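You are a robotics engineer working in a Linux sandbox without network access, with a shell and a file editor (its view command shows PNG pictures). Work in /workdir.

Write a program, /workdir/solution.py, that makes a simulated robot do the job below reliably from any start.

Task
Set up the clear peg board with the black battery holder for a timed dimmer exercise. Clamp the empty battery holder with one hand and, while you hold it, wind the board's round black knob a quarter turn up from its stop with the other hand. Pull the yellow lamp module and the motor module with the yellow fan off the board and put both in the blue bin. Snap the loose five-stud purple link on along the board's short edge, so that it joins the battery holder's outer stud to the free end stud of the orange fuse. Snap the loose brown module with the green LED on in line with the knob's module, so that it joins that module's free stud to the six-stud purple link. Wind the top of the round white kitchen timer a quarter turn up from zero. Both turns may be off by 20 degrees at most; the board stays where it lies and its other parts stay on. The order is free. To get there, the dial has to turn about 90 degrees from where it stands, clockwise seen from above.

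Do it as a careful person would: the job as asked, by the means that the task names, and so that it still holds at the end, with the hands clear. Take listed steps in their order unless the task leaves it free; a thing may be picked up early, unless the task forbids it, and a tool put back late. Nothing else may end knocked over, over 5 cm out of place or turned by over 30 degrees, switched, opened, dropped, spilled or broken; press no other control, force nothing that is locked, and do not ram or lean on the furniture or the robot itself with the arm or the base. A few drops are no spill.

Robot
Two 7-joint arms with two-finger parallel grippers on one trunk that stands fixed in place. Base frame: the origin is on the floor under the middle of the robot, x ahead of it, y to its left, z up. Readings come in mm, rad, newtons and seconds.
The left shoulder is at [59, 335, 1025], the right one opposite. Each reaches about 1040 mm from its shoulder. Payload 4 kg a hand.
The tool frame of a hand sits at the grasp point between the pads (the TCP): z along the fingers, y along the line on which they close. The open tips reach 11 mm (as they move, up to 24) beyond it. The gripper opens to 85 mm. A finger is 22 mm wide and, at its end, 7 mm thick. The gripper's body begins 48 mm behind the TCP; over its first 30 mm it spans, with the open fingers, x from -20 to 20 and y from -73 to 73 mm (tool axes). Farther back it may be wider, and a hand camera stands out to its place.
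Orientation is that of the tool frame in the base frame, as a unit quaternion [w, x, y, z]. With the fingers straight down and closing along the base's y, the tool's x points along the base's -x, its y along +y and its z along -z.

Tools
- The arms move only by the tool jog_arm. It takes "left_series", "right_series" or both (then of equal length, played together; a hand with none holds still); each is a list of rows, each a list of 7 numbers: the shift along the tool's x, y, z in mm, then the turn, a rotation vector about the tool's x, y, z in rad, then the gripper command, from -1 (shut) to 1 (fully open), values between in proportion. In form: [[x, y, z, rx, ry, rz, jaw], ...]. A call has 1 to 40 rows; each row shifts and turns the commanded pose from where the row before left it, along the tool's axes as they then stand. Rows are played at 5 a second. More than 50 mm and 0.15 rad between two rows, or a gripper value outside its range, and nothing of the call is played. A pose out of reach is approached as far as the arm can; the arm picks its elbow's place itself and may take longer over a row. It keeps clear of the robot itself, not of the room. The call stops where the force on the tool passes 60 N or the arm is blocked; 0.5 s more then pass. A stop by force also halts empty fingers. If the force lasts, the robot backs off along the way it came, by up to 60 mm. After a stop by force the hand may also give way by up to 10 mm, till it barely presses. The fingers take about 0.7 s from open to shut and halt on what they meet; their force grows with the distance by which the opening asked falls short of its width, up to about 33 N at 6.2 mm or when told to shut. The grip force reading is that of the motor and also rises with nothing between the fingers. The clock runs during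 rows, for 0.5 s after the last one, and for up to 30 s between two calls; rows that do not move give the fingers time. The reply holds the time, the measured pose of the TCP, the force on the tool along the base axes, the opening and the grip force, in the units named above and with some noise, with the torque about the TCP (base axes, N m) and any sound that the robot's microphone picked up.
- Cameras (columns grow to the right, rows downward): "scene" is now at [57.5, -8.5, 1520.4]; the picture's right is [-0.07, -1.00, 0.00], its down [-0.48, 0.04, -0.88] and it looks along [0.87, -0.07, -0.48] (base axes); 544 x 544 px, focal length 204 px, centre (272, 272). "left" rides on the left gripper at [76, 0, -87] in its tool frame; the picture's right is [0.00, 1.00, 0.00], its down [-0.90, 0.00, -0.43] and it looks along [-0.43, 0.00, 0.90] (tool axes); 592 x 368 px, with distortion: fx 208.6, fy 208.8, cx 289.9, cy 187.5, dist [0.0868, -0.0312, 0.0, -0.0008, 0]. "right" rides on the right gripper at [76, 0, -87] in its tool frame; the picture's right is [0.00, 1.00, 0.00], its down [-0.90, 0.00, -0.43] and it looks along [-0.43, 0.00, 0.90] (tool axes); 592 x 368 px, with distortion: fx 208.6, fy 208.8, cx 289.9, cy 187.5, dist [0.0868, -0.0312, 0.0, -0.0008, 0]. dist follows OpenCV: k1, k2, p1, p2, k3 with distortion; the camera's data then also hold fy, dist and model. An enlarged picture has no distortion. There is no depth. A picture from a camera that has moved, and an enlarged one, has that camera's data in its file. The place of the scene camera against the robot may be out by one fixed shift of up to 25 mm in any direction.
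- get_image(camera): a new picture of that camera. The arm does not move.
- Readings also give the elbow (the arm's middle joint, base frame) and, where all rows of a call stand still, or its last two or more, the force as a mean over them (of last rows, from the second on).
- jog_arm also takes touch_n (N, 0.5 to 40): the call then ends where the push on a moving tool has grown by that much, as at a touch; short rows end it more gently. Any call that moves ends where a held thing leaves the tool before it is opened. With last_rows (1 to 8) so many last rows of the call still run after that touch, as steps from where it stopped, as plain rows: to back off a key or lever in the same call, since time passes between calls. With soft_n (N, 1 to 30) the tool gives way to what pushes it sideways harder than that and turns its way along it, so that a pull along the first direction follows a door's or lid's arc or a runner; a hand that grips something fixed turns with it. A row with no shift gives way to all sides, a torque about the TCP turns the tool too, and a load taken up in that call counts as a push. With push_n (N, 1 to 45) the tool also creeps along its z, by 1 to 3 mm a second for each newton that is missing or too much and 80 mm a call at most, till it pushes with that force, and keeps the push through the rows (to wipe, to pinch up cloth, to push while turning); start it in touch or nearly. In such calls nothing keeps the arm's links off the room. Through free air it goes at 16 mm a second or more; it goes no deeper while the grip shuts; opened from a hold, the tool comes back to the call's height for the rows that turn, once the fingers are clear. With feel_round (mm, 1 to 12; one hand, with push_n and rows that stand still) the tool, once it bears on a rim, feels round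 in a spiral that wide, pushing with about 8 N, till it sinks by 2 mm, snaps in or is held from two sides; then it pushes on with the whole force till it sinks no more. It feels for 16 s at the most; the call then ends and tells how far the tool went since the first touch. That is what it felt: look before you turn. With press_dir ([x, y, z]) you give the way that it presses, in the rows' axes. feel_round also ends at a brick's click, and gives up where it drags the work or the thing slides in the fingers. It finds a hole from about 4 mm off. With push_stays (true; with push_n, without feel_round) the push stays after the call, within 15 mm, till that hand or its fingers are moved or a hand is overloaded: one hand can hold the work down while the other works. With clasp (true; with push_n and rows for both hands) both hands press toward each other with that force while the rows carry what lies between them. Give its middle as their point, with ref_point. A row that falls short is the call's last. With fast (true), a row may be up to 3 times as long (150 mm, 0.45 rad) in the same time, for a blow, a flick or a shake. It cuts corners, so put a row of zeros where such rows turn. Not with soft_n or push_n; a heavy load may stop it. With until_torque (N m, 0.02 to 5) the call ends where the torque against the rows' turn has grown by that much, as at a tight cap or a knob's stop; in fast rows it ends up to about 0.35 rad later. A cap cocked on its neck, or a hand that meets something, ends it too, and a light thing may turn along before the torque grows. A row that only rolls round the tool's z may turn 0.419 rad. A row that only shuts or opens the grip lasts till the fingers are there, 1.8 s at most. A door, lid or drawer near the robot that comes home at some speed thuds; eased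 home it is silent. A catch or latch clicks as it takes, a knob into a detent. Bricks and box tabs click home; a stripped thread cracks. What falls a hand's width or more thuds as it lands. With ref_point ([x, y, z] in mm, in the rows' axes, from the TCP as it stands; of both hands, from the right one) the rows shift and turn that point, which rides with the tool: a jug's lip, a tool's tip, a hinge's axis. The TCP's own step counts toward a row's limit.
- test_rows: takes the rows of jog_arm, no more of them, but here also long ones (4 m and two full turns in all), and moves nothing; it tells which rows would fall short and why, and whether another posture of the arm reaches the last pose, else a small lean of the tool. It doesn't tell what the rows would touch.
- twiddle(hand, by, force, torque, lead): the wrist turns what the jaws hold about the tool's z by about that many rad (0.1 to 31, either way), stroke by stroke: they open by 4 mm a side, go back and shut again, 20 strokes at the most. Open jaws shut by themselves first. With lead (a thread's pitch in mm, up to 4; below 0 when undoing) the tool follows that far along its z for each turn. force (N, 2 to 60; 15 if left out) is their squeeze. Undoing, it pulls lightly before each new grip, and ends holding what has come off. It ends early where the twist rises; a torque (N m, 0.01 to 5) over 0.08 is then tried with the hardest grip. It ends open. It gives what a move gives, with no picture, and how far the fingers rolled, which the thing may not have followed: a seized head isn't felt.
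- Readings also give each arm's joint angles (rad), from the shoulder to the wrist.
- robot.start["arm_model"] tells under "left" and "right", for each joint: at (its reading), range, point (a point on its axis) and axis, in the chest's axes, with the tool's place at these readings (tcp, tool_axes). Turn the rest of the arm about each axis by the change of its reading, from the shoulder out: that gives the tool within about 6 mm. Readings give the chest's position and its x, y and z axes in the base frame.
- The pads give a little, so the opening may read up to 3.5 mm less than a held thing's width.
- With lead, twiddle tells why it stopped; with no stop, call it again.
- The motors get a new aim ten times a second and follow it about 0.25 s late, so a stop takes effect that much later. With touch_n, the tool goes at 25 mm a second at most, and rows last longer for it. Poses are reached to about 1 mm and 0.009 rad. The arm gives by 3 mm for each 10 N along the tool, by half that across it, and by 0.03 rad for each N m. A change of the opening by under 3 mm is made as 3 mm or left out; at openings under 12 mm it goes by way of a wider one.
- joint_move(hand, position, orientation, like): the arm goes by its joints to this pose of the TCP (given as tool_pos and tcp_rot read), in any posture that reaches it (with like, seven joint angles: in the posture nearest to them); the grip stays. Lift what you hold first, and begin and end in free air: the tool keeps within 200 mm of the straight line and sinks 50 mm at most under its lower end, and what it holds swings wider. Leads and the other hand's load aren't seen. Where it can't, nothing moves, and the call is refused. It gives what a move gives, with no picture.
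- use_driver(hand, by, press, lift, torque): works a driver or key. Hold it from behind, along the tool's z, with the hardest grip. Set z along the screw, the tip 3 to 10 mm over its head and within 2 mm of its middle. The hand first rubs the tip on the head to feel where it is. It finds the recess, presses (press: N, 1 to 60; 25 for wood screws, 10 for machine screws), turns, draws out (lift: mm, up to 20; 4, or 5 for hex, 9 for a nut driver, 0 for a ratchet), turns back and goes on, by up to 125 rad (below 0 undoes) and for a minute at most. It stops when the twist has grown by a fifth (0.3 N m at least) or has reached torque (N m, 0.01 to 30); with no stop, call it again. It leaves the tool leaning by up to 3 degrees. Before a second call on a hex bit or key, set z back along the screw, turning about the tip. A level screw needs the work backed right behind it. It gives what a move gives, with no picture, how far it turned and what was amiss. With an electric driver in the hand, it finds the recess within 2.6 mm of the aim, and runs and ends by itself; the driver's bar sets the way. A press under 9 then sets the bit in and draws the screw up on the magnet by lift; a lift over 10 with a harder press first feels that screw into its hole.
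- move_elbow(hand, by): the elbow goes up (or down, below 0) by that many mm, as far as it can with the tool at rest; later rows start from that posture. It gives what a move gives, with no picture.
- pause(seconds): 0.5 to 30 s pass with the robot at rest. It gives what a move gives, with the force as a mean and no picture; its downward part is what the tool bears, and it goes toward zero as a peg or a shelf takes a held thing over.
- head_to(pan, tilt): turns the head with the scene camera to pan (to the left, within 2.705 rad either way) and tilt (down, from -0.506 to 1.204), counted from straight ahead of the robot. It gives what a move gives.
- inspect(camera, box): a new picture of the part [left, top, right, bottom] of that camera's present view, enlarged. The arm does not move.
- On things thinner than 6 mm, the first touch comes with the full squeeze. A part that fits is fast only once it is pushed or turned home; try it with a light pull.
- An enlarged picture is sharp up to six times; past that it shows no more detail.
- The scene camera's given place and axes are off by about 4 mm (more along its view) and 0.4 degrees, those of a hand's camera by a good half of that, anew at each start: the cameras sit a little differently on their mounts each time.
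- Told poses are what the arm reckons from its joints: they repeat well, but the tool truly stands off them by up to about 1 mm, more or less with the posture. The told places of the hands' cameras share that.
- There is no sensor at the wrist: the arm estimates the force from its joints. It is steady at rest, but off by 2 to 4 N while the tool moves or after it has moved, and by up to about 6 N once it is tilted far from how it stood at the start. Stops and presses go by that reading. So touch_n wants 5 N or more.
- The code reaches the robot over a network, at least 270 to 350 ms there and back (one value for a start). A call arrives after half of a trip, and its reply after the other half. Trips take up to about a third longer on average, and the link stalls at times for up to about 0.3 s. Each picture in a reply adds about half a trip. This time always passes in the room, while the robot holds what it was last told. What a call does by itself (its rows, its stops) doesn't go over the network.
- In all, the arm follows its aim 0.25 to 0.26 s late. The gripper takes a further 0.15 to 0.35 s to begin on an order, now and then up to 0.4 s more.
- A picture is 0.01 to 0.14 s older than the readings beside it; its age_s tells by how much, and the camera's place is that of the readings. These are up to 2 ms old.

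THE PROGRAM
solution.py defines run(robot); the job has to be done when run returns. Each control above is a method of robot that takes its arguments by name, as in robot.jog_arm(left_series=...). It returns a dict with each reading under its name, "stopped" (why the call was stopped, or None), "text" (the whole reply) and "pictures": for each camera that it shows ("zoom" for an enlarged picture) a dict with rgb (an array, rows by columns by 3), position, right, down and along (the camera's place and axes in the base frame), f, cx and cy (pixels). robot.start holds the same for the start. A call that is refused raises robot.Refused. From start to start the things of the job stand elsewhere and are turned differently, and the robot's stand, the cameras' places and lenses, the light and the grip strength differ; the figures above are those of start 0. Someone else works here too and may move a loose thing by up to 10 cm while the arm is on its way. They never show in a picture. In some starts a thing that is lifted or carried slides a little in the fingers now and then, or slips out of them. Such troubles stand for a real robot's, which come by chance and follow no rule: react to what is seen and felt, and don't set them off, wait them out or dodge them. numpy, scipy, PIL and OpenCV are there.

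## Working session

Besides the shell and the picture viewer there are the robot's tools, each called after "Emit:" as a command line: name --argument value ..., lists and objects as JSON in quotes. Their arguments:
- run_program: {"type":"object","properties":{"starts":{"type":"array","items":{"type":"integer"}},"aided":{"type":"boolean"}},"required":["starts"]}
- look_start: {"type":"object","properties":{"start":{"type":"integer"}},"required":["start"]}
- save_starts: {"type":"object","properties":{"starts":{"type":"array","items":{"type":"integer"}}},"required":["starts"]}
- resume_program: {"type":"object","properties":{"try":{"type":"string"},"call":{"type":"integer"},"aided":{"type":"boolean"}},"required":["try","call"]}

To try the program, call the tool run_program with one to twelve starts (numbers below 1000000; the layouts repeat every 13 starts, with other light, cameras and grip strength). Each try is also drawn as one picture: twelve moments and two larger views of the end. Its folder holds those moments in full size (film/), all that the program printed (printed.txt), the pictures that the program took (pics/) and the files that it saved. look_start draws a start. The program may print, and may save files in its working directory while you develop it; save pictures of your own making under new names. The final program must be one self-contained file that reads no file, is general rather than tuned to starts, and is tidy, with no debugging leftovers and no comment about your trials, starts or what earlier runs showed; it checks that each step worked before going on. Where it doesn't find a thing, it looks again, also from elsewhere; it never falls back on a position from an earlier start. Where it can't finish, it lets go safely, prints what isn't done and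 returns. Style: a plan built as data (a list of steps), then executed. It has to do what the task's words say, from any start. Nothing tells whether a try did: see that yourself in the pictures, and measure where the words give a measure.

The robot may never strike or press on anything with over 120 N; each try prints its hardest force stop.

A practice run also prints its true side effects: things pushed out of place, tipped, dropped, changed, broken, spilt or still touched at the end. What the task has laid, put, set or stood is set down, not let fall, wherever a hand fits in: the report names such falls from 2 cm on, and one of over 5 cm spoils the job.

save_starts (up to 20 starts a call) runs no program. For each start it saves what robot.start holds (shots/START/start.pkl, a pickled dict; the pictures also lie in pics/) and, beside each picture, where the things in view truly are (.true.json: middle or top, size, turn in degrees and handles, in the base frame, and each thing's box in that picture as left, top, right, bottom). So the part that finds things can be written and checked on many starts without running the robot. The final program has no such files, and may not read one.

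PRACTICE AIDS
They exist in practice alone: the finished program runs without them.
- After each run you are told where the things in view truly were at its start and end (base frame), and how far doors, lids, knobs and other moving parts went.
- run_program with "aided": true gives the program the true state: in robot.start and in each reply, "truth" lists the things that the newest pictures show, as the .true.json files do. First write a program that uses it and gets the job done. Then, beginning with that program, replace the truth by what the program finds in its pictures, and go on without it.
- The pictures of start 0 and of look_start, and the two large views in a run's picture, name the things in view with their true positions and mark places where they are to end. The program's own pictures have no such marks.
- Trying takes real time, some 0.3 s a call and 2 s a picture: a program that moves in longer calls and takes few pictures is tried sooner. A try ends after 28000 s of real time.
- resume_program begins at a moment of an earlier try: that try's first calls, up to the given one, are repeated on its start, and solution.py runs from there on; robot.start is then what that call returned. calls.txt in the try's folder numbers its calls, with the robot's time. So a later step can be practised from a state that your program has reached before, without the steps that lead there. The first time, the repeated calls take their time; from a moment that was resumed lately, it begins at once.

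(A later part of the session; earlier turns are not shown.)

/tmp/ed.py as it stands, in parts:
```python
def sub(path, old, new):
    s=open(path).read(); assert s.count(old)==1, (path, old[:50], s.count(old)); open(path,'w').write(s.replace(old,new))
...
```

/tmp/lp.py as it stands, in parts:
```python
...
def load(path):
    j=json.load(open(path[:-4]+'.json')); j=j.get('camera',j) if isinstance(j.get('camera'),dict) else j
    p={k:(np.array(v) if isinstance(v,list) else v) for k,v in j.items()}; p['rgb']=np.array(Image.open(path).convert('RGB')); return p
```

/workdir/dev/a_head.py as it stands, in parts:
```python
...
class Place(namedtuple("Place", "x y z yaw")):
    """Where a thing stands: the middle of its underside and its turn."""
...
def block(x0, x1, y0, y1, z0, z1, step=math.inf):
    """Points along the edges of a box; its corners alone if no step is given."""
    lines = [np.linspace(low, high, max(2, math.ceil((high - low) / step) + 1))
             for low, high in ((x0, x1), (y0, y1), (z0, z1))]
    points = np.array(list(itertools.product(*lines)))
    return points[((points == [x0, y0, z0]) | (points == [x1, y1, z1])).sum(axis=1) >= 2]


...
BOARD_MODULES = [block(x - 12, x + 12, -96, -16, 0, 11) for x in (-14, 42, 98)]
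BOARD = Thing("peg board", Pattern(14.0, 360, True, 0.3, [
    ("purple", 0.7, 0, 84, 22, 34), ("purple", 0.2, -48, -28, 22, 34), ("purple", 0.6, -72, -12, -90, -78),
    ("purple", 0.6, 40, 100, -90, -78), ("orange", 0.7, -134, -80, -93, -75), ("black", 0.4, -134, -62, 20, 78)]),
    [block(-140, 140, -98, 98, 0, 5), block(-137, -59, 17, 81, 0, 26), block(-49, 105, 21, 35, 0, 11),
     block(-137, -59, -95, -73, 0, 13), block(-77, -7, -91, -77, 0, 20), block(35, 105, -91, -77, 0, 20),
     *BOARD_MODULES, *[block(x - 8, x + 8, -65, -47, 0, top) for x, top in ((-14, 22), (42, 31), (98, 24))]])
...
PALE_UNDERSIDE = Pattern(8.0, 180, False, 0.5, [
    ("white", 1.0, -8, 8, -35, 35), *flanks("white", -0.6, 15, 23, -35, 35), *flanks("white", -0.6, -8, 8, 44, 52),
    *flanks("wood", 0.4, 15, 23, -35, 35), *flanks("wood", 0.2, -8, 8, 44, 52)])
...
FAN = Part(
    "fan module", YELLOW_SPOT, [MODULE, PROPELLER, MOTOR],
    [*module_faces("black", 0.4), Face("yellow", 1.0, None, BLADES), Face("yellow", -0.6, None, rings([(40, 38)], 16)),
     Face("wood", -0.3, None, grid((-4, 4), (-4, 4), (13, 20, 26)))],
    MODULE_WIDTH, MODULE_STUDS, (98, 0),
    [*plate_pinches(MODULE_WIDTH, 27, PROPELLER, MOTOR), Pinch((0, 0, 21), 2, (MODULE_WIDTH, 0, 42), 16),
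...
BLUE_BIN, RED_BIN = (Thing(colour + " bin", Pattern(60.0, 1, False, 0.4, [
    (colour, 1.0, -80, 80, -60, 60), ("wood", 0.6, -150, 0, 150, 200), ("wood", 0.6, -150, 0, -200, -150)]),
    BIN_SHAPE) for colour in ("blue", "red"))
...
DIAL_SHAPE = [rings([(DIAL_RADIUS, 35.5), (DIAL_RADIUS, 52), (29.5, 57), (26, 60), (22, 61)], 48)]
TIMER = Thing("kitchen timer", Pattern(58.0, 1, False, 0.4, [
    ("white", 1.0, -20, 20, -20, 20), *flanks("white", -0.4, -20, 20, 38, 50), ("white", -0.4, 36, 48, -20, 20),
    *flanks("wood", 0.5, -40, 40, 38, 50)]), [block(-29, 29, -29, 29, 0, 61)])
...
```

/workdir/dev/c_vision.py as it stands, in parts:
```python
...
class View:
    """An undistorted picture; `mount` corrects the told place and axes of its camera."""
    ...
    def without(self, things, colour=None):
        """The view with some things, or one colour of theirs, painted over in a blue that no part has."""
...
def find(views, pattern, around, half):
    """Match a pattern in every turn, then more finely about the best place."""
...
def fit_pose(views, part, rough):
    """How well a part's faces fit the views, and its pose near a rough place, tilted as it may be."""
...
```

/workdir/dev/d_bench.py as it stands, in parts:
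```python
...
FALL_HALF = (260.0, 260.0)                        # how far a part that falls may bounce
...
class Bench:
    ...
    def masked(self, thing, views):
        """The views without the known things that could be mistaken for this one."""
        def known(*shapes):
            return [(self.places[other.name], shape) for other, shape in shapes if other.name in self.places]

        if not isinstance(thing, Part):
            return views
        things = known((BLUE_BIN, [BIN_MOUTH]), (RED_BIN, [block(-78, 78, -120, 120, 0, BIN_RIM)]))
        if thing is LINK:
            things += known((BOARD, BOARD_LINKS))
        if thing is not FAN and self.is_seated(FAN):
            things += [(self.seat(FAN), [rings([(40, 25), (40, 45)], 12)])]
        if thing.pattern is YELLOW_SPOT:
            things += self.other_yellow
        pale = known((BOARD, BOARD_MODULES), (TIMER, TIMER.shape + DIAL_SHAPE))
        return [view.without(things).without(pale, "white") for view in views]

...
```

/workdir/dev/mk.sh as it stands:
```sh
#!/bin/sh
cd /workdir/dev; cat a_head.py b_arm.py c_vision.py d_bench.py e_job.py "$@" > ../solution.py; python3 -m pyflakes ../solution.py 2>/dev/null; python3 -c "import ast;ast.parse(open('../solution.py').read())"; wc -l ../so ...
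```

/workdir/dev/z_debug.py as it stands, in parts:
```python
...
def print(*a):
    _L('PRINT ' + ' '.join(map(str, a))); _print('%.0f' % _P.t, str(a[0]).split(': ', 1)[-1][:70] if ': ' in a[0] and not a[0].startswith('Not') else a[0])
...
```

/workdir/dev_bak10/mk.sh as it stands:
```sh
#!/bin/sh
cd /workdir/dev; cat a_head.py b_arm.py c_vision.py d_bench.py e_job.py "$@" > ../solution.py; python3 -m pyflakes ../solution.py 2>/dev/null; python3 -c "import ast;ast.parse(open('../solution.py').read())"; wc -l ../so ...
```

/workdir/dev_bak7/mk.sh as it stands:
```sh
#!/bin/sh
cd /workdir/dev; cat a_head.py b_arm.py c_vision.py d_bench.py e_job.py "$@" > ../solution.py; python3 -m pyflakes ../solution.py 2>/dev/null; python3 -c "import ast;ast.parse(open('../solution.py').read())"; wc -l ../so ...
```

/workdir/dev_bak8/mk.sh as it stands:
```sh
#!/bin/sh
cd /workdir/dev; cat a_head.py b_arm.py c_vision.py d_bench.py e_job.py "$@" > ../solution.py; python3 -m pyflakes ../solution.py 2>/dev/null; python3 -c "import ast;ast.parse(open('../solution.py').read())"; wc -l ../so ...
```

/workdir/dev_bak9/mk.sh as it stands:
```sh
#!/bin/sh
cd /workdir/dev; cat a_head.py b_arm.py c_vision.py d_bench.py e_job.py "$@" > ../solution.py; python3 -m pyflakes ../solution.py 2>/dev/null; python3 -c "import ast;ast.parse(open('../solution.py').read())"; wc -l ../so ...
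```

```bash
cd /workdir/dev && sed -n 290,312p e_job.py; cat /tmp/q50.py; python3 /tmp/q50.py 077_start4012 0 FAN
```

```text
    def stow(self, part):
        """Put a module in the bin, from its seat or from wherever it has fallen."""
        if self.is_seated(part):
            self.look_into_bin()
            self.pull_off(part)
        elif not self.carrier(part):
            self.retrieve(part)
        if self.carrier(part):
            self.lower_into_bin(self.carrier(part))
            self.astray.pop(part.name, None)
        if self.spot(part, self.overview(), self.place(BLUE_BIN), FALL_HALF):
            raise Trouble("something yellow lies outside the bin")

    # ------------------------------------------------------------ the knob

    def sight_knob(self, arm):
        """Look between the open fingers: the middle of the knob's top, and its turn from the stop."""
        board = self.place(BOARD)._replace(z=arm.level)
        arm.grip(KNOB_OPENING)
        for aside in (-30.0, 30.0, 0.0):
            seen = knob_top(self.look(arm, board.point(KNOB + block(-20, 20, -20, 20, -5, 5))), board.point(KNOB))
            if seen:
                return seen[0], (board.yaw - seen[1] + 45.0) % 360.0 - 45.0
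exec(open('/tmp/fk.py').read())
def show(run,i,part,out='/tmp/a.png',verbose=True):
    F=pickle.load(open('/workdir/runs/%s/fits.pkl'%run,'rb'))
    s=F[i]; V=[View(dict(p,rgb=p['rgb'].astype(np.float32)),m) for p,m in s['views']]
    sc,P=fit_pose(V,part,Place(*s['rough'])); print(sc,P.at,P.axes[:,2],P.point([0,0,16]),s['truth'] and s['truth']['centre'])
    for f in part.faces if verbose else []:
        pts=P.point(f.points.reshape(-1,3)); row=[]
        for v in V:
            rgb,_=v.sample(pts[None]); c=colours(rgb)[f.colour].mean(); ray=v.position-P.at; ray/=np.linalg.norm(ray)
            fa=1 if f.normal is None else float(ramp(P.axes@f.normal@ray,0,0.4))
            row.append('%.2f x%.1f %s'%(c,fa,np.median(rgb[0],axis=0).astype(int)) if fa>0 else '-')
        print(f.colour,f.weight,f.normal,row)
    ims=[]
    for v in V:
        im=np.clip(v.rgb,0,255).astype(np.uint8).copy(); c=v.pixels(P.point([0,0,12])).astype(int); r=int(70*v.picture['f']/np.linalg.norm(v.position-P.at))
        k=400/(2*r); M=np.array([[k,0,200-k*c[0]],[0,k,200-k*c[1]]]); o=cv2.warpAffine(im,M,(400,400))
        for q in v.pixels(P.point(np.vstack(part.shape))): cv2.circle(o,tuple((M@[*q,1]).astype(int).tolist()),2,(255,0,0),-1)
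        ims.append(o)
    cv2.imwrite(out,np.hstack(ims)[...,::-1])
if __name__=='__main__' and len(sys.argv)>1: show(sys.argv[1],int(sys.argv[2]),globals()[sys.argv[3]])
0.42938791720146813 [803.9 -64.4 948.3] [0.9 0.5 0.1] [818.  -57.  949.4] None
black 0.4 [0. 0. 1.] ['-', '-', '-', '-']
white 0.3 [0. 0. 1.] ['-', '-', '-', '-']
white 0.8 [-0. -0. -1.] ['1.00 x1.0 [159 151 137]', '0.92 x1.0 [128 120 108]', '0.27 x0.0 [119 104  85]', '0.92 x1.0 [136 128 113]']
white -0.3 [-0. -0. -1.] ['0.00 x1.0 [ 26  30 166]', '0.00 x1.0 [ 28  34 139]', '0.15 x0.0 [118 103  84]', '0.00 x1.0 [ 38  44 131]']
white -0.15 [-0. -0. -1.] ['0.25 x1.0 [39 52 85]', '0.48 x1.0 [81 81 84]', '0.00 x0.0 [91 80 95]', '0.23 x1.0 [47 50 73]']
white 0.4 [1, 0, 0] ['-', '-', '-', '-']
white 0.4 [-1, 0, 0] ['0.86 x1.0 [160 153 153]', '0.98 x1.0 [135 126 114]', '0.18 x1.0 [ 72  63 109]', '0.98 x1.0 [141 134 119]']
yellow 1.0 None ['0.00 x1.0 [  0   0 255]', '0.00 x1.0 [  0   0 255]', '0.00 x1.0 [  0   0 255]', '0.00 x1.0 [  0   0 255]']
yellow -0.6 None ['0.00 x1.0 [  0   0 255]', '0.00 x1.0 [ 11  16 184]', '0.00 x1.0 [  0   0 255]', '0.00 x1.0 [  0   0 255]']
wood -0.3 None ['0.00 x1.0 [ 81  77 213]', '0.04 x1.0 [  0   0 255]', '0.00 x1.0 [  0   0 255]', '0.00 x1.0 [  0   0 255]']
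```

View /tmp/a.png

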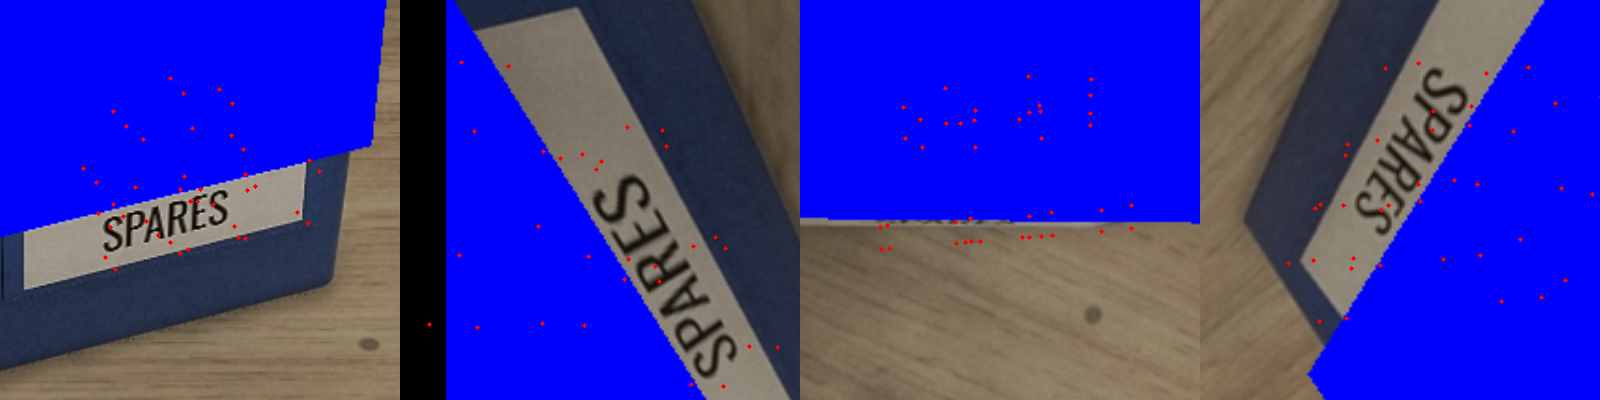

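```bash
cd /workdir/dev && grep -n "BIN_" a_head.py c_vision.py; sed -n '/^BIN_/,+12p' a_head.py | head -60; grep -n "def without" -A22 c_vision.py; cat /tmp/fk.py; cat z_debug.py | head -80
```

```text
a_head.py:265:BIN_SHAPE = [block(-74, -68, -117, 115, 0, 125), block(68, 74, -117, 115, 0, 125),
a_head.py:267:BIN_FLOOR, BIN_RIM = 4.0, 125.0
a_head.py:268:BIN_MOUTH = np.vstack([block(-78, 78, -120, 120, BIN_RIM, BIN_RIM), block(-78, 78, -120, -120, 60, 60)])
a_head.py:271:    BIN_SHAPE) for colour in ("blue", "red"))
a_head.py:284:    return np.maximum(np.maximum(z - BIN_RIM, -118 - y), inside).min(axis=-1)
BIN_SHAPE = [block(-74, -68, -117, 115, 0, 125), block(68, 74, -117, 115, 0, 125),
             block(-74, 74, 103, 115, 0, 125), block(-74, 74, -117, 115, 0, 65)]
BIN_FLOOR, BIN_RIM = 4.0, 125.0
BIN_MOUTH = np.vstack([block(-78, 78, -120, 120, BIN_RIM, BIN_RIM), block(-78, 78, -120, -120, 60, 60)])
BLUE_BIN, RED_BIN = (Thing(colour + " bin", Pattern(60.0, 1, False, 0.4, [
    (colour, 1.0, -80, 80, -60, 60), ("wood", 0.6, -150, 0, 150, 200), ("wood", 0.6, -150, 0, -200, -150)]),
    BIN_SHAPE) for colour in ("blue", "red"))

DIAL_RADIUS, DIAL_GRIP = 31.0, 43.5
DIAL_SHAPE = [rings([(DIAL_RADIUS, 35.5), (DIAL_RADIUS, 52), (29.5, 57), (26, 60), (22, 61)], 48)]
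TIMER = Thing("kitchen timer", Pattern(58.0, 1, False, 0.4, [
    ("white", 1.0, -20, 20, -20, 20), *flanks("white", -0.4, -20, 20, 38, 50), ("white", -0.4, 36, 48, -20, 20),
    *flanks("wood", 0.5, -40, 40, 38, 50)]), [block(-29, 29, -29, 29, 0, 61)])
81:    def without(self, things, colour=None):
82-        """The view with some things, or one colour of theirs, painted over in a blue that no part has."""
83-        rgb = self.rgb.copy()
84-        for place, shape in things:
85-            covered = self.outline(place, shape) > 0
86-            if colour:
87-                covered[covered] = colours(rgb[covered])[colour] > 0.05
88-            rgb[covered] = 0, 0, 255
89-        return View(dict(self.picture, rgb=rgb), self.mount)
90-
91-
92-def sheet(place, half_x, half_y, height, step):
93-    """A level grid of points about a place; columns run along its x, rows along its y."""
94-    x, y = np.meshgrid(*(step * np.arange(-(half // step), half // step + 1) for half in (half_x, half_y)))
95-    return place.point(np.stack([x, y, np.full_like(x, height, dtype=float)], axis=-1))
96-
97-
98-def mosaic(views, points):
99-    """The colours at a sheet of points, each from the view that has it best."""
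100-    rgb = np.zeros(points.shape, np.float32)
101-    best = np.zeros(points.shape[:2], np.float32)
102-    for view in views:
103-        sampled, inside = view.sample(points)
exec(open('/tmp/lp.py').read()); import pickle,time
class FR:
    start=pickle.load(open(sorted(glob.glob('/workdir/shots/*/start.pkl'))[0],'rb'))
LAY={0:((639,70,-90),(775,-258),(911,25,-141),(539,-150)),1:((620,102,-90),(748,-242),(907,59,-150),(520,-118)),2:((530,-5,-168),(573,-218),(864,-118,72),(478,-200)),3:((457,83,102),(685,-288),(860,-49,-66),(504,-200)),4:((467,28,-43),(747,-395),(870,-93,-160),(531,-250)),5:((472,143,78),(856,-119),(817,171,70),(513,-200)),6:((657,20,-90),(851,-308),(894,-32,-169),(557,-200)),7:((459,54,178),(599,-367),(781,-115,176),(402,-150)),8:((520,177,-93),(644,-70),(911,1,-67),(520,-92)),9:((532,153,-90),(613,-91),(829,-56,31),(520,-100)),10:((490,151,159),(815,4),(797,186,-4),(470,-57)),11:((541,70,-90),(764,-139),(766,292,6),(441,-150)),12:((556,20,-90),(712,-218),(904,152,-39),(456,-200))}
def job(l):
    j=Job(FR); b,t,n,led=LAY[l%13]
    j.places={BOARD.name:Place(b[0],b[1],899.5,b[2]),TIMER.name:Place(*t,899.5,0),BLUE_BIN.name:Place(n[0],n[1],899.5,n[2]),RED_BIN.name:Place(880,-500,899.5,266),LED.name:Place(*led,899.5,0)}
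    for a in j.arms: a.level=899.5; a.pose=a.home
    return j


# ---- debugging tail
import traceback
np.set_printoptions(precision=1, suppress=True, linewidth=200)
_NAMES = {BOARD.name: 'practice board', BLUE_BIN.name: 'spares bin', TIMER.name: 'dial', LINK.name: 'five-stud link', LED.name: 'green led module', LAMP.name: 'lamp module', FAN.name: 'fan motor'}
_LOG, _FITS = [], []
class _Proxy:
    def __init__(s, robot):
        s.r = robot; s.start = robot.start; s.Refused = robot.Refused; s.T = {}; s.t = 0; s.n = 0; s.last = {}
    def __getattr__(s, name):
        def call(**k):
            r = getattr(s.r, name)(**k); s.n += 1; s.t = r.get('time', s.t)
            if r.get('truth') is not None:
                s.last = {t['name']: t for t in r['truth']}; s.T.update(s.last)
            heard = [l for l in r['text'].splitlines() if l.startswith('heard') or 'reach' in l]
            if name in ('jog_arm', 'joint_move', 'move_elbow'):
                h = k.get('hand') or ('left' if 'left_series' in k else 'right')
                opts = {a: b for a, b in k.items() if 'series' not in a and a in ('touch_n', 'push_n', 'by')}
                _L('  %s %s n=%d %s p=%s F=%s w=%.1f g=%.0f q7=%.2f sw=%.2f %s %s' % (name[:3], h[0], len(k.get(h + '_series', [])), opts or '', np.array(r[h + '_tool_pos']), np.array(r[h + '_contact_force']), r[h + '_width'], r[h + '_gripper_force'], r[h + '_joint angles'][6], _swivel(r, h), (r['stopped'] or '')[15:75], heard or ''))
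            elif heard: _L('  %s %s' % (name, heard))
            return r
        return call
def _swivel(r, h):
    side = 1 if h == 'left' else -1; w, x, y, z = r[h + '_tcp_rot']; S = np.array(_P.start['chest position']) + [60, 330 * side, 0]
    W = Pose(np.array(r[h + '_tool_pos']), Rotation.from_quat([x, y, z, w]).as_matrix()).backed(HAND).at; a = (W - S) / np.linalg.norm(W - S)
    up = UP - a * a[2]; up /= np.linalg.norm(up); e = np.array(r[h + '_elbow']) - S
    return math.atan2(e @ np.cross(up, a) * side, e @ up)
def _L(text):
    _LOG.append('%3d %5.1f %s' % (_P.n, _P.t, text))
_measure = Bench.measure
def _m(self, arm, thing):
    v = _measure(self, arm, thing); p = self.places.get(thing.name); t = _P.last.get(_NAMES[thing.name])
    _L('MEASURE %s %s %s %s truth %s' % (arm.name[0], thing.name, 'ok' if v else 'FAILED', np.array(p), t and (t['centre'], t.get('yaw'), t.get('tilt'), t.get('now'))))
    return v
Bench.measure = _m
def _wrap(owner, name, show):
    f = getattr(owner, name) if owner else globals()[name]
    def g(*a, **k):
        r = f(*a, **k); _L('%s %s' % (name.upper(), show(r, *a))); return r
    setattr(owner, name, g) if owner else globals().__setitem__(name, g)
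_wrap(Bench, 'survey', lambda r, s, things, v, *b: {t.name: np.array(s.places.get(t.name)) for t in things})
_wrap(Job, 'sight_knob', lambda r, *a: (r and (r[0].round(2).tolist(), round(r[1])), _P.T.get('dimmer knob', {}).get('now')))
_wrap(Job, 'way_into_bin', lambda r, s, a, l: (a.name, round(float(r[0]), 1), r[2].at))
_wrap(None, 'dial_shift', lambda r, *a: (r, _P.T.get('dial', {}).get('now')))
_wrap(Job, 'off_seat', lambda r, *a: round(r, 1))
def _held(s, arm):
    t = _P.last.get(_NAMES[arm.load.part.name]); P = arm.measured.times(arm.load.hold)
    return t and (P.local(t['centre']).round(1).tolist(), np.sign(arm.load.hold.axes[0, 1]), t['tilt'])
_wrap(Job, 'off_hold', lambda r, s, arm: (r, _held(s, arm)))
_wrap(None, 'fit_pose', lambda r, v, part, rough: _FITS.append(dict(part=part.name, rough=tuple(rough), views=[(dict(w.picture, rgb=np.clip(w.rgb, 0, 255).astype(np.uint8)), w.mount) for w in v], truth=_P.T.get(_NAMES[part.name]))) or (len(v), round(float(r[0]), 2), np.array(rough), r[1].at, round(math.degrees(math.acos(r[1].axes[2, 2]))), round(bearing(r[1].axes[:, 0])), (lambda t: t and (t['centre'], t['yaw'], t['tilt']))(_P.T.get(_NAMES[part.name]))))
_rel = Job.release
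def _r(self, arm):
    _L('RELEASE %s %s' % (arm.load.part.name, np.array(arm.measured.times(arm.load.hold).at)) + ' err %s' % (arm.measured.times(arm.load.hold).at - self.seat(arm.load.part).pose.at)) if arm.load.part.name in (LINK.name, LED.name) else None; _rel(self, arm)
Job.release = _r
_attempt = attempt
def attempt(job, step):
    _L('== %s %s' % (step.text, dict(+job.sounds) or '')); return _attempt(job, step)
_print = print
def print(*a):
    _L('PRINT ' + ' '.join(map(str, a))); _print('%.0f' % _P.t, str(a[0]).split(': ', 1)[-1][:70] if ': ' in a[0] and not a[0].startswith('Not') else a[0])
_run = run
def run(robot):
    global _P
    _P = _Proxy(robot)
    try:
        _run(_P)
    except Exception:
        _print(traceback.format_exc()[-900:])
    _print('sounds', ' '.join(l[l.index('heard') + 7:-2].replace('pop', 'P').replace('snap', 'S').replace(', ', '') + '@%.0f' % float(l.split()[1]) for l in _LOG if 'heard:' in l))
    if _FITS: import pickle; pickle.dump(_FITS, open('fits.pkl', 'wb'))
    open('log.txt', 'w').write('\n'.join(_LOG) + '\n')
```

```bash
cd /workdir/dev && cp -r /workdir/dev /workdir/dev_bak11 && grep "MEASURE . blue bin" ../runs/077_start4012/log.txt | tail -2; cat /tmp/ed.py; cat /tmp/lp.py; python3 - <<'E'
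exec(open('/tmp/ed.py').read())
E
```

```text
 78 190.8 MEASURE l blue bin ok [912.5  -1.  900.2 292.5] truth None
 90 233.3 MEASURE l blue bin ok [912.5   0.  900.2 292.5] truth None
def sub(path, old, new):
    s=open(path).read(); assert s.count(old)==1, (path, old[:50], s.count(old)); open(path,'w').write(s.replace(old,new))
def between(path, a, b, new):
    s=open(path).read(); i=s.index(a); j=s.index(b,i); open(path,'w').write(s[:i]+new+s[j:])
import sys,json,glob,builtins
from PIL import Image
for f in ('a_head','b_arm','c_vision','d_bench','e_job'): exec(open('/workdir/dev/%s.py'%f).read())
np.set_printoptions(precision=1,suppress=True,linewidth=180)
def load(path):
    j=json.load(open(path[:-4]+'.json')); j=j.get('camera',j) if isinstance(j.get('camera'),dict) else j
    p={k:(np.array(v) if isinstance(v,list) else v) for k,v in j.items()}; p['rgb']=np.array(Image.open(path).convert('RGB')); return p
```

```bash
cd /workdir/dev && python3 - <<'E'
exec(open('/tmp/ed.py').read())
sub('a_head.py', 'BLUE_BIN, RED_BIN = (', 'BIN_LABEL = block(-74, 74, -118, -118, 18, 65)\nBLUE_BIN, RED_BIN = (')
sub('d_bench.py', 'pale = known((BOARD, BOARD_MODULES), (TIMER, TIMER.shape + DIAL_SHAPE))', 'pale = known((BOARD, BOARD_MODULES), (TIMER, TIMER.shape + DIAL_SHAPE), (BLUE_BIN, [BIN_LABEL]))')
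E
cat > /tmp/q51.py <<'E'
exec(open('/tmp/fk.py').read())
F=pickle.load(open('/workdir/runs/077_start4012/fits.pkl','rb'))
B=Place(912.5,0,900.2,292.5)
ims=[]
for s in F[:3]:
    V=[View(dict(p,rgb=p['rgb'].astype(np.float32)),m).without([(B,[BIN_LABEL])],'white') for p,m in s['views']]
    sc,P=fit_pose(V,FAN,Place(*s['rough'])); print(sc,P.at, find(V[:1],PALE_UNDERSIDE,B,FALL_HALF))
ims=[cv2.resize(np.clip(v.rgb,0,255).astype(np.uint8),(400,330)) for v in V]
cv2.imwrite('/tmp/a.png',np.hstack(ims)[...,::-1])
E
python3 /tmp/q51.py
```

```text
-0.08275609352387785 [845.  -46.8 961. ] (0.4003314971923828, Place(x=np.float64(1038.5), y=np.float64(-186.0), z=900.2, yaw=np.float64(3.0)))
-0.20587746665331202 [550.4 104.4 905. ] (0.18425099551677704, Place(x=np.float64(711.5), y=np.float64(-18.0), z=900.2, yaw=np.float64(150.0)))
-0.08676078131062338 [888.5 -52.2 943.7] (0.29160481691360474, Place(x=np.float64(1035.5), y=np.float64(-273.0), z=900.2, yaw=np.float64(19.5)))
```

View /tmp/a.png

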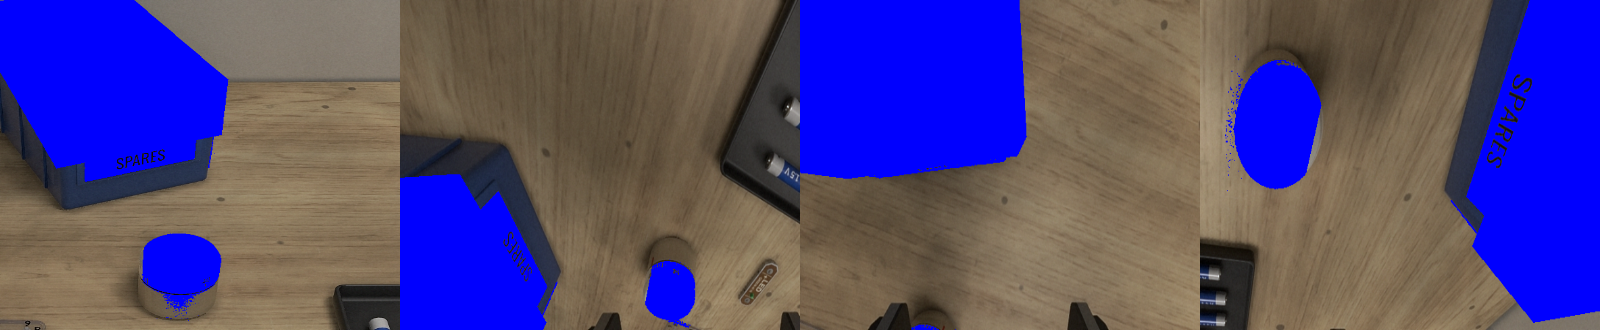

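```bash
cd /workdir/dev && ./mk.sh && grep -n "truth\|open(\|pickle\|debug" ../solution.py | head
```

```text
1836 ../solution.py
```

Emit:
run_program --starts '[8100,8101,8102,8103,8104,8105,8106,8107,8108,8109,8110,8111]'

```text
start 8100: the program ran to its end; ended at 2277 s after 1587 calls; force stops 0; side effects: lamp module was let fall 3 cm into its place; picture: runs/078_start8100/film.png
truly, at the start (base frame, mm): battery holder middle [669.0, 200.0, 915.0], turned -90.0 degrees; dimmer knob middle [564.0, 60.0, 924.0], turned to 0.0 degrees (shut 0.0, open 270.0); lamp module middle [620.0, 116.0, 928.0], turned -90.0 degrees; spares bin middle [907.0, 59.0, 962.0], turned -150.0 degrees; fan motor middle [620.0, 4.0, 929.0], turned -90.0 degrees; practice board middle [620.0, 102.0, 904.0], turned -90.0 degrees; dial middle [748.0, -242.0, 948.0], turned to 0.0 degrees (shut 0.0, open 355.0); green led module middle [520.0, -118.0, 906.0], turned 0.0 degrees; medium link middle [536.0, 144.0, 917.0], turned -90.0 degrees; fuse module middle [536.0, 200.0, 910.0], turned -90.0 degrees; medium link middle [536.0, 32.0, 917.0], turned -90.0 degrees; fan key middle [564.0, 4.0, 920.0], slid to -0.0 (shut 0.0, open 3.0); push key module middle [564.0, 4.0, 911.0], turned -90.0 degrees; fan middle [620.0, 4.0, 950.0], turned to -0.0 degrees (shut 0.0, open 360.0); battery middle [576.0, -246.0, 911.0], turned 0.0 degrees; lamp switch module middle [564.0, 116.0, 910.0], turned -90.0 degrees
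truly, at the end (base frame, mm): battery holder middle [671.0, 185.0, 915.0], turned -91.0 degrees; dimmer knob middle [564.0, 46.0, 924.0], turned to 86.8 degrees (shut 0.0, open 270.0); lamp module middle [890.0, 122.0, 920.0], turned -134.0 degrees; spares bin middle [907.0, 59.0, 962.0], turned -150.0 degrees; fan motor middle [927.0, 96.0, 920.0], turned -178.0 degrees; practice board middle [621.0, 87.0, 904.0], turned -91.0 degrees; dial middle [748.0, -242.0, 948.0], turned to 0.0 degrees (shut 0.0, open 355.0); magnifying glass middle [498.0, 580.0, 909.0], turned -80.0 degrees; battery middle [570.0, -360.0, 911.0], turned -4.0 degrees; battery middle [586.0, -322.0, 911.0], turned 2.0 degrees; battery tray middle [578.0, -303.0, 910.0], turned 0.0 degrees; battery middle [585.0, -284.0, 911.0], turned 2.0 degrees; battery middle [576.0, -246.0, 911.0], turned 0.0 degrees; microfibre cloth middle [554.0, -716.0, 903.0], its own corners [[383.0, -552.0, 903.0], [392.0, -876.0, 904.0], [715.0, -873.0, 903.0], [706.0, -550.0, 905.0]], 100% lying open
truly, parts that move: dimmer knob turns from 0 (shut) to 270 (open) degrees: 0 at the start, 0 to 86.8 on the way, 86.8 at the end; dial turns from 0 (shut) to 355 (open) degrees: 0 at the start, 0 to 0 on the way, 0 at the end; fan key slides from 0 (shut) to 3 (open) mm: -0 at the start, -0 to -0 on the way, -0 at the end; fan turns from 0 (shut) to 360 (open) degrees: -0 at the start, -34.7 to -0 on the way, -34.7 at the end; lamp switch slides from 0 (shut) to 6 (open) mm: 0 at the start, 0 to 0 on the way, 0 at the end; front bay spring slides from 0 (shut) to 3 (open) mm: -0 at the start, -0 to -0 on the way, -0 at the end; back bay spring slides from 0 (shut) to 3 (open) mm: -0 at the start, -0 to -0 on the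 way, -0 at the end; left side bench drawer slides from 0 (shut) to 415 (open) mm: 0 at the start, 0 to 0 on the way, 0 at the end
put the lamp module in the blue bin: the lamp module slipped out of the fingers
see that the board's own parts are fast: a part was heard to come loose and does not snap back
see that the board's own parts are fast: a part was heard to come loose and does not snap back
see that the board's own parts are fast: a part was heard to come loose and does not snap back
see that the board's own parts are fast: a part was heard to come loose and does not snap back
see that the board's own parts are fast: a part was heard to come loose and does not snap back
see that the board's own parts are fast: a part was heard to come loose and does not snap back
see that the board's own parts are fast: a part was heard to come loose and does not snap back
see that all parts are fast: a part was heard to come loose and does not snap back
see that all parts are fast: a part was heard to come loose and does not snap back
see that all parts are fast: a part was heard to come loose and does not snap back
see that all parts are fast: a part was heard to come loose and does not snap back
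see that all parts are fast: a part was heard to come loose and does not snap back
see that all parts are fast: a part was heard to come loose and does not snap back
see that all parts are fast: a part was heard to come loose and does not snap back
wind the timer: the kitchen timer is never where it was last seen
wind the timer: the kitchen timer is never where it was last seen
wind the timer: the kitchen timer is never where it was last seen
wind the timer: the kitchen timer is never where it was last seen
wind the timer: the kitchen timer is never where it was last seen
wind the timer: the kitchen timer is never where it was last seen
wind the timer: the kitchen timer is never where it was last seen
Not done: see that the board's own parts are fast; see that all parts are fast; wind the timer

start 8101: the program ran to its end; ended at 468 s after 213 calls; force stops 0; side effects: none; picture: runs/078_start8101/film.png
truly, at the start (base frame, mm): battery holder middle [636.0, -31.0, 915.0], turned -168.0 degrees; dimmer knob middle [477.0, 41.0, 924.0], turned to 0.0 degrees (shut 0.0, open 270.0); lamp module middle [544.0, -2.0, 928.0], turned -168.0 degrees; spares bin middle [864.0, -118.0, 962.0], turned 72.0 degrees; fan motor middle [434.0, -26.0, 929.0], turned -168.0 degrees; practice board middle [530.0, -5.0, 904.0], turned -168.0 degrees; dial middle [573.0, -218.0, 948.0], turned to 0.0 degrees (shut 0.0, open 355.0); medium link middle [444.0, 62.0, 917.0], turned -168.0 degrees; fan key middle [422.0, 29.0, 920.0], slid to -0.0 (shut 0.0, open 3.0); fan middle [434.0, -26.0, 950.0], turned to -0.0 degrees (shut 0.0, open 360.0); push key module middle [422.0, 29.0, 911.0], turned -168.0 degrees; dimmer module middle [477.0, 41.0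, 911.0], turned -168.0 degrees; green led module middle [478.0, -200.0, 906.0], turned 0.0 degrees; medium link middle [553.0, 86.0, 917.0], turned -168.0 degrees; lamp switch module middle [532.0, 53.0, 910.0], turned -168.0 degrees; six-stud link middle [509.0, -38.0, 910.0], turned -168.0 degrees
truly, at the end (base frame, mm): battery holder middle [640.0, -31.0, 915.0], turned -168.0 degrees; dimmer knob middle [481.0, 42.0, 924.0], turned to 91.8 degrees (shut 0.0, open 270.0); lamp module middle [854.0, -104.0, 922.0], turned 122.0 degrees; spares bin middle [864.0, -118.0, 962.0], turned 72.0 degrees; fan motor middle [928.0, -115.0, 921.0], turned 105.0 degrees; practice board middle [534.0, -4.0, 904.0], turned -168.0 degrees; dial middle [574.0, -218.0, 948.0], turned to 92.4 degrees (shut 0.0, open 355.0); battery middle [528.0, -442.0, 911.0], turned -4.0 degrees; magnifying glass middle [498.0, 630.0, 909.0], turned -80.0 degrees; battery middle [544.0, -404.0, 911.0], turned 2.0 degrees; battery tray middle [536.0, -385.0, 910.0], turned 0.0 degrees; battery middle [543.0, -366.0, 911.0], turned 2.0 degrees; battery middle [534.0, -328.0, 911.0], turned 0.0 degrees; microfibre cloth middle [554.0, -666.0, 903.0], its own corners [[383.0, -502.0, 903.0], [392.0, -826.0, 904.0], [715.0, -823.0, 903.0], [706.0, -500.0, 905.0]], 100% lying open
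truly, parts that move: dimmer knob turns from 0 (shut) to 270 (open) degrees: 0 at the start, 0 to 91.9 on the way, 91.8 at the end; dial turns from 0 (shut) to 355 (open) degrees: 0 at the start, 0 to 93.5 on the way, 92.4 at the end; fan key slides from 0 (shut) to 3 (open) mm: -0 at the start, -0 to -0 on the way, -0 at the end; fan turns from 0 (shut) to 360 (open) degrees: -0 at the start, -14.4 to 0.6 on the way, -14.4 at the end; lamp switch slides from 0 (shut) to 6 (open) mm: 0 at the start, 0 to 0 on the way, 0 at the end; front bay spring slides from 0 (shut) to 3 (open) mm: -0 at the start, -0 to -0 on the way, -0 at the end; back bay spring slides from 0 (shut) to 3 (open) mm: -0 at the start, -0 to -0 on the way, -0 at the end; left side bench drawer slides from 0 (shut) to 415 (open) mm: 0 at the start, 0 to 0 on the way, 0 at the end
All steps are done.

start 8102: the program ran to its end; ended at 518 s after 224 calls; force stops 0; side effects: none; picture: runs/078_start8102/film.png
truly, at the start (base frame, mm): battery holder middle [430.0, -23.0, 915.0], turned 102.0 degrees; dimmer knob middle [503.0, 136.0, 924.0], turned to 0.0 degrees (shut 0.0, open 270.0); lamp module middle [460.0, 69.0, 928.0], turned 102.0 degrees; spares bin middle [860.0, -49.0, 962.0], turned -66.0 degrees; fan motor middle [436.0, 179.0, 929.0], turned 102.0 degrees; practice board middle [457.0, 83.0, 904.0], turned 102.0 degrees; dial middle [685.0, -288.0, 948.0], turned to 0.0 degrees (shut 0.0, open 355.0); fan middle [436.0, 179.0, 950.0], turned to -0.0 degrees (shut 0.0, open 360.0); six-stud link middle [424.0, 105.0, 910.0], turned 102.0 degrees; fan key middle [491.0, 191.0, 920.0], slid to -0.0 (shut 0.0, open 3.0); push key module middle [491.0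, 191.0, 911.0], turned 102.0 degrees; dimmer module middle [503.0, 136.0, 911.0], turned 102.0 degrees; green led module middle [504.0, -200.0, 906.0], turned 0.0 degrees; medium link middle [524.0, 169.0, 917.0], turned 102.0 degrees; lamp switch module middle [515.0, 81.0, 910.0], turned 102.0 degrees; fuse module middle [560.0, 5.0, 910.0], turned 102.0 degrees
truly, at the end (base frame, mm): battery holder middle [431.0, -25.0, 915.0], turned 102.0 degrees; dimmer knob middle [506.0, 134.0, 924.0], turned to 88.0 degrees (shut 0.0, open 270.0); lamp module middle [855.0, -97.0, 920.0], turned 83.0 degrees; spares bin middle [860.0, -49.0, 962.0], turned -66.0 degrees; fan motor middle [839.0, -52.0, 932.0], turned -79.0 degrees; practice board middle [459.0, 81.0, 904.0], turned 102.0 degrees; dial middle [686.0, -287.0, 948.0], turned to 89.9 degrees (shut 0.0, open 355.0); magnifying glass middle [448.0, 630.0, 909.0], turned -80.0 degrees; battery middle [554.0, -442.0, 911.0], turned -4.0 degrees; battery middle [570.0, -404.0, 911.0], turned 2.0 degrees; battery tray middle [562.0, -385.0, 910.0], turned 0.0 degrees; battery middle [569.0, -366.0, 911.0], turned 2.0 degrees; microfibre cloth middle [504.0, -666.0, 903.0], its own corners [[333.0, -502.0, 903.0], [342.0, -826.0, 904.0], [665.0, -823.0, 903.0], [656.0, -500.0, 905.0]], 100% lying open; battery middle [560.0, -328.0, 911.0], turned 0.0 degrees; fan key middle [494.0, 188.0, 920.0], slid to -0.0 (shut 0.0, open 3.0); push key module middle [494.0, 188.0, 911.0], turned 102.0 degrees
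truly, parts that move: dimmer knob turns from 0 (shut) to 270 (open) degrees: 0 at the start, 0 to 88 on the way, 88 at the end; dial turns from 0 (shut) to 355 (open) degrees: 0 at the start, 0 to 91.1 on the way, 89.9 at the end; fan turns from 0 (shut) to 360 (open) degrees: -0 at the start, -6 to 0.1 on the way, -6 at the end; fan key slides from 0 (shut) to 3 (open) mm: -0 at the start, -0 to -0 on the way, -0 at the end; lamp switch slides from 0 (shut) to 6 (open) mm: 0 at the start, 0 to 0 on the way, 0 at the end; front bay spring slides from 0 (shut) to 3 (open) mm: -0 at the start, -0 to -0 on the way, -0 at the end; back bay spring slides from 0 (shut) to 3 (open) mm: -0 at the start, -0 to -0 on the way, -0 at the end; left side bench drawer slides from 0 (shut) to 415 (open) mm: 0 at the start, 0 to 0 on the way, 0 at the end
All steps are done.

start 8103: the program ran to its end; ended at 612 s after 266 calls; force stops 0; side effects: lamp module was let fall 3 cm into its place; picture: runs/078_start8103/film.png
truly, at the start (base frame, mm): battery holder middle [429.0, 131.0, 915.0], turned -44.0 degrees; dimmer knob middle [459.0, -42.0, 924.0], turned to 0.0 degrees (shut 0.0, open 270.0); lamp module middle [457.0, 38.0, 928.0], turned -43.0 degrees; spares bin middle [870.0, -93.0, 962.0], turned -160.0 degrees; fan motor middle [538.0, -39.0, 929.0], turned -43.0 degrees; practice board middle [467.0, 28.0, 904.0], turned -43.0 degrees; dial middle [747.0, -395.0, 948.0], turned to 0.0 degrees (shut 0.0, open 355.0); fuse module middle [338.0, 35.0, 910.0], turned -43.0 degrees; medium link middle [379.0, -4.0, 917.0], turned -43.0 degrees; lamp switch module middle [418.0, -3.0, 910.0], turned -43.0 degrees; fan middle [538.0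, -39.0, 950.0], turned to -0.0 degrees (shut 0.0, open 360.0); six-stud link middle [507.0, 29.0, 910.0], turned -43.0 degrees; dimmer module middle [459.0, -42.0, 911.0], turned -43.0 degrees; medium link middle [460.0, -81.0, 917.0], turned -43.0 degrees; fan key middle [500.0, -80.0, 920.0], slid to -0.0 (shut 0.0, open 3.0); push key module middle [500.0, -80.0, 911.0], turned -43.0 degrees
truly, at the end (base frame, mm): battery holder middle [430.0, 129.0, 915.0], turned -43.0 degrees; dimmer knob middle [461.0, -43.0, 924.0], turned to 85.3 degrees (shut 0.0, open 270.0); lamp module middle [861.0, -26.0, 921.0], turned 36.0 degrees; spares bin middle [869.0, -94.0, 962.0], turned -159.0 degrees; fan motor middle [855.0, -40.0, 936.0], turned 84.0 degrees; practice board middle [469.0, 27.0, 904.0], turned -43.0 degrees; dial middle [748.0, -397.0, 948.0], turned to 92.7 degrees (shut 0.0, open 355.0); magnifying glass middle [448.0, 580.0, 909.0], turned -80.0 degrees; battery middle [581.0, -492.0, 911.0], turned -4.0 degrees; battery middle [597.0, -454.0, 911.0], turned 2.0 degrees; battery tray middle [589.0, -435.0, 910.0], turned 0.0 degrees; battery middle [596.0, -416.0, 911.0], turned 2.0 degrees; battery middle [587.0, -378.0, 911.0], turned 0.0 degrees; microfibre cloth middle [504.0, -716.0, 903.0], its own corners [[333.0, -552.0, 903.0], [342.0, -876.0, 904.0], [665.0, -873.0, 903.0], [656.0, -550.0, 905.0]], 100% lying open
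truly, parts that move: dimmer knob turns from 0 (shut) to 270 (open) degrees: 0 at the start, 0 to 85.5 on the way, 85.3 at the end; dial turns from 0 (shut) to 355 (open) degrees: 0 at the start, 0 to 93.9 on the way, 92.7 at the end; fan turns from 0 (shut) to 360 (open) degrees: -0 at the start, -0 to 43.5 on the way, 43.5 at the end; fan key slides from 0 (shut) to 3 (open) mm: -0 at the start, -0 to -0 on the way, -0 at the end; front bay spring slides from 0 (shut) to 3 (open) mm: -0 at the start, -0 to -0 on the way, -0 at the end; lamp switch slides from 0 (shut) to 6 (open) mm: 0 at the start, 0 to 0 on the way, 0 at the end; back bay spring slides from 0 (shut) to 3 (open) mm: -0 at the start, -0 to -0 on the way, -0 at the end; left side bench drawer slides from 0 (shut) to 415 (open) mm: 0 at the start, 0 to 0 on the way, 0 at the end
put the lamp module in the blue bin: the lamp module slipped out of the fingers
put the fan module in the blue bin: the fan module slipped out of the fingers
All steps are done.

start 8104: the program ran to its end; ended at 461 s after 210 calls; force stops 0; side effects: fan motor was let fall 3 cm into its place; picture: runs/078_start8104/film.png
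truly, at the start (base frame, mm): battery holder middle [404.0, 57.0, 915.0], turned 78.0 degrees; dimmer knob middle [536.0, 172.0, 924.0], turned to 0.0 degrees (shut 0.0, open 270.0); lamp module middle [469.0, 129.0, 928.0], turned 78.0 degrees; spares bin middle [817.0, 171.0, 962.0], turned 70.0 degrees; fan motor middle [493.0, 239.0, 929.0], turned 78.0 degrees; practice board middle [472.0, 143.0, 904.0], turned 78.0 degrees; dial middle [856.0, -119.0, 948.0], turned to 0.0 degrees (shut 0.0, open 355.0); fan middle [493.0, 239.0, 950.0], turned to -0.0 degrees (shut 0.0, open 360.0); six-stud link middle [451.0, 176.0, 910.0], turned 78.0 degrees; fuse module middle [533.0, 29.0, 910.0], turned 78.0 degrees; fan key middle [547.0, 227.0, 920.0], slid to -0.0 (shut 0.0, open 3.0); dimmer module middle [536.0, 172.0, 911.0], turned 78.0 degrees; lamp switch module middle [524.0, 117.0, 910.0], turned 78.0 degrees; push key module middle [547.0, 227.0, 911.0], turned 78.0 degrees; green led module middle [513.0, -200.0, 906.0], turned 0.0 degrees; medium link middle [545.0, 84.0, 917.0], turned 78.0 degrees
truly, at the end (base frame, mm): battery holder middle [405.0, 56.0, 915.0], turned 78.0 degrees; dimmer knob middle [537.0, 171.0, 924.0], turned to 92.6 degrees (shut 0.0, open 270.0); lamp module middle [824.0, 182.0, 920.0], turned 115.0 degrees; spares bin middle [817.0, 171.0, 962.0], turned 70.0 degrees; fan motor middle [875.0, 147.0, 921.0], turned 63.0 degrees; practice board middle [473.0, 142.0, 904.0], turned 78.0 degrees; dial middle [857.0, -120.0, 948.0], turned to 90.0 degrees (shut 0.0, open 355.0); magnifying glass middle [448.0, 630.0, 909.0], turned -80.0 degrees; battery middle [563.0, -442.0, 911.0], turned -4.0 degrees; battery middle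 [579.0, -404.0, 911.0], turned 2.0 degrees; battery tray middle [571.0, -385.0, 910.0], turned 0.0 degrees; microfibre cloth middle [504.0, -666.0, 903.0], its own corners [[333.0, -502.0, 903.0], [342.0, -826.0, 904.0], [665.0, -823.0, 903.0], [656.0, -500.0, 905.0]], 100% lying open; battery middle [578.0, -366.0, 911.0], turned 2.0 degrees; battery middle [569.0, -328.0, 911.0], turned 0.0 degrees; six-stud link middle [452.0, 175.0, 910.0], turned 78.0 degrees; green led module middle [482.0, 183.0, 918.0], turned -102.0 degrees
truly, parts that move: dimmer knob turns from 0 (shut) to 270 (open) degrees: 0 at the start, 0 to 92.6 on the way, 92.6 at the end; dial turns from 0 (shut) to 355 (open) degrees: 0 at the start, 0 to 91.2 on the way, 90 at the end; fan turns from 0 (shut) to 360 (open) degrees: -0 at the start, -10.1 to -0 on the way, -10.1 at the end; fan key slides from 0 (shut) to 3 (open) mm: -0 at the start, -0 to -0 on the way, -0 at the end; lamp switch slides from 0 (shut) to 6 (open) mm: 0 at the start, 0 to 0 on the way, 0 at the end; front bay spring slides from 0 (shut) to 3 (open) mm: -0 at the start, -0 to -0 on the way, -0 at the end; back bay spring slides from 0 (shut) to 3 (open) mm: -0 at the start, -0 to -0 on the way, -0 at the end; left side bench drawer slides from 0 (shut) to 415 (open) mm: 0 at the start, 0 to 0 on the way, 0 at the end
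All steps are done.

start 8105: the program ran to its end; ended at 555 s after 238 calls; force stops 0; side effects: none; picture: runs/078_start8105/film.png
truly, at the start (base frame, mm): battery holder middle [706.0, 118.0, 915.0], turned -90.0 degrees; dimmer knob middle [601.0, -22.0, 924.0], turned to 0.0 degrees (shut 0.0, open 270.0); lamp module middle [657.0, 34.0, 928.0], turned -90.0 degrees; spares bin middle [894.0, -32.0, 962.0], turned -169.0 degrees; fan motor middle [657.0, -78.0, 929.0], turned -90.0 degrees; practice board middle [657.0, 20.0, 904.0], turned -90.0 degrees; dial middle [851.0, -308.0, 948.0], turned to 0.0 degrees (shut 0.0, open 355.0); magnifying glass middle [498.0, 630.0, 909.0], turned -80.0 degrees; green led module middle [557.0, -200.0, 906.0], turned 0.0 degrees; medium link middle [573.0, -50.0, 917.0], turned -90.0 degrees; fan key middle [601.0, -78.0, 920.0], slid to -0.0 (shut 0.0, open 3.0); push key module middle [601.0, -78.0, 911.0], turned -90.0 degrees
truly, at the end (base frame, mm): battery holder middle [708.0, 119.0, 915.0], turned -90.0 degrees; dimmer knob middle [602.0, -21.0, 924.0], turned to 89.1 degrees (shut 0.0, open 270.0); lamp module middle [931.0, 15.0, 920.0], turned 35.0 degrees; spares bin middle [894.0, -32.0, 962.0], turned -169.0 degrees; fan motor middle [875.0, 31.0, 932.0], turned 54.0 degrees; practice board middle [659.0, 21.0, 904.0], turned -90.0 degrees; dial middle [852.0, -309.0, 948.0], turned to 91.1 degrees (shut 0.0, open 355.0); magnifying glass middle [498.0, 630.0, 909.0], turned -80.0 degrees; battery middle [607.0, -442.0, 911.0], turned -4.0 degrees; battery middle [623.0, -404.0, 911.0], turned 2.0 degrees; microfibre cloth middle [554.0, -666.0, 903.0], its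 own corners [[383.0, -502.0, 903.0], [392.0, -826.0, 904.0], [715.0, -823.0, 903.0], [706.0, -500.0, 905.0]], 100% lying open; battery tray middle [615.0, -385.0, 910.0], turned 0.0 degrees; battery middle [622.0, -366.0, 911.0], turned 2.0 degrees; battery middle [613.0, -328.0, 911.0], turned 0.0 degrees
truly, parts that move: dimmer knob turns from 0 (shut) to 270 (open) degrees: 0 at the start, 0 to 89.1 on the way, 89.1 at the end; dial turns from 0 (shut) to 355 (open) degrees: 0 at the start, 0 to 92.7 on the way, 91.1 at the end; fan key slides from 0 (shut) to 3 (open) mm: -0 at the start, -0 to -0 on the way, -0 at the end; fan turns from 0 (shut) to 360 (open) degrees: -0 at the start, -0 to 52.2 on the way, 52.2 at the end; lamp switch slides from 0 (shut) to 6 (open) mm: 0 at the start, 0 to 0 on the way, 0 at the end; front bay spring slides from 0 (shut) to 3 (open) mm: -0 at the start, -0 to -0 on the way, -0 at the end; back bay spring slides from 0 (shut) to 3 (open) mm: -0 at the start, -0 to -0 on the way, -0 at the end; left side bench drawer slides from 0 (shut) to 415 (open) mm: 0 at the start, 0 to 0 on the way, 0 at the end
All steps are done.

start 8106: the program ran to its end; ended at 500 s after 221 calls; force stops 0; side effects: none; picture: runs/078_start8106/film.png
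truly, at the start (base frame, mm): battery holder middle [555.0, 1.0, 915.0], turned 177.0 degrees; dimmer knob middle [419.0, 112.0, 924.0], turned to 0.0 degrees (shut 0.0, open 270.0); lamp module middle [473.0, 53.0, 928.0], turned 178.0 degrees; spares bin middle [781.0, -115.0, 962.0], turned 176.0 degrees; fan motor middle [361.0, 58.0, 929.0], turned 178.0 degrees; practice board middle [459.0, 54.0, 904.0], turned 178.0 degrees; dial middle [599.0, -367.0, 948.0], turned to 0.0 degrees (shut 0.0, open 355.0); fan middle [361.0, 58.0, 950.0], turned to -0.0 degrees (shut 0.0, open 360.0); fan key middle [364.0, 114.0, 920.0], slid to -0.0 (shut 0.0, open 3.0); medium link middle [393.0, 141.0, 917.0], turned 178.0 degrees; push key module middle [364.0, 114.0, 911.0], turned 178.0 degrees; green led module middle [402.0, -150.0, 906.0], turned 0.0 degrees; dimmer module middle [419.0, 112.0, 911.0], turned 178.0 degrees; lamp switch module middle [475.0, 109.0, 910.0], turned 178.0 degrees; medium link middle [505.0, 136.0, 917.0], turned 178.0 degrees; six-stud link middle [430.0, 27.0, 910.0], turned 178.0 degrees
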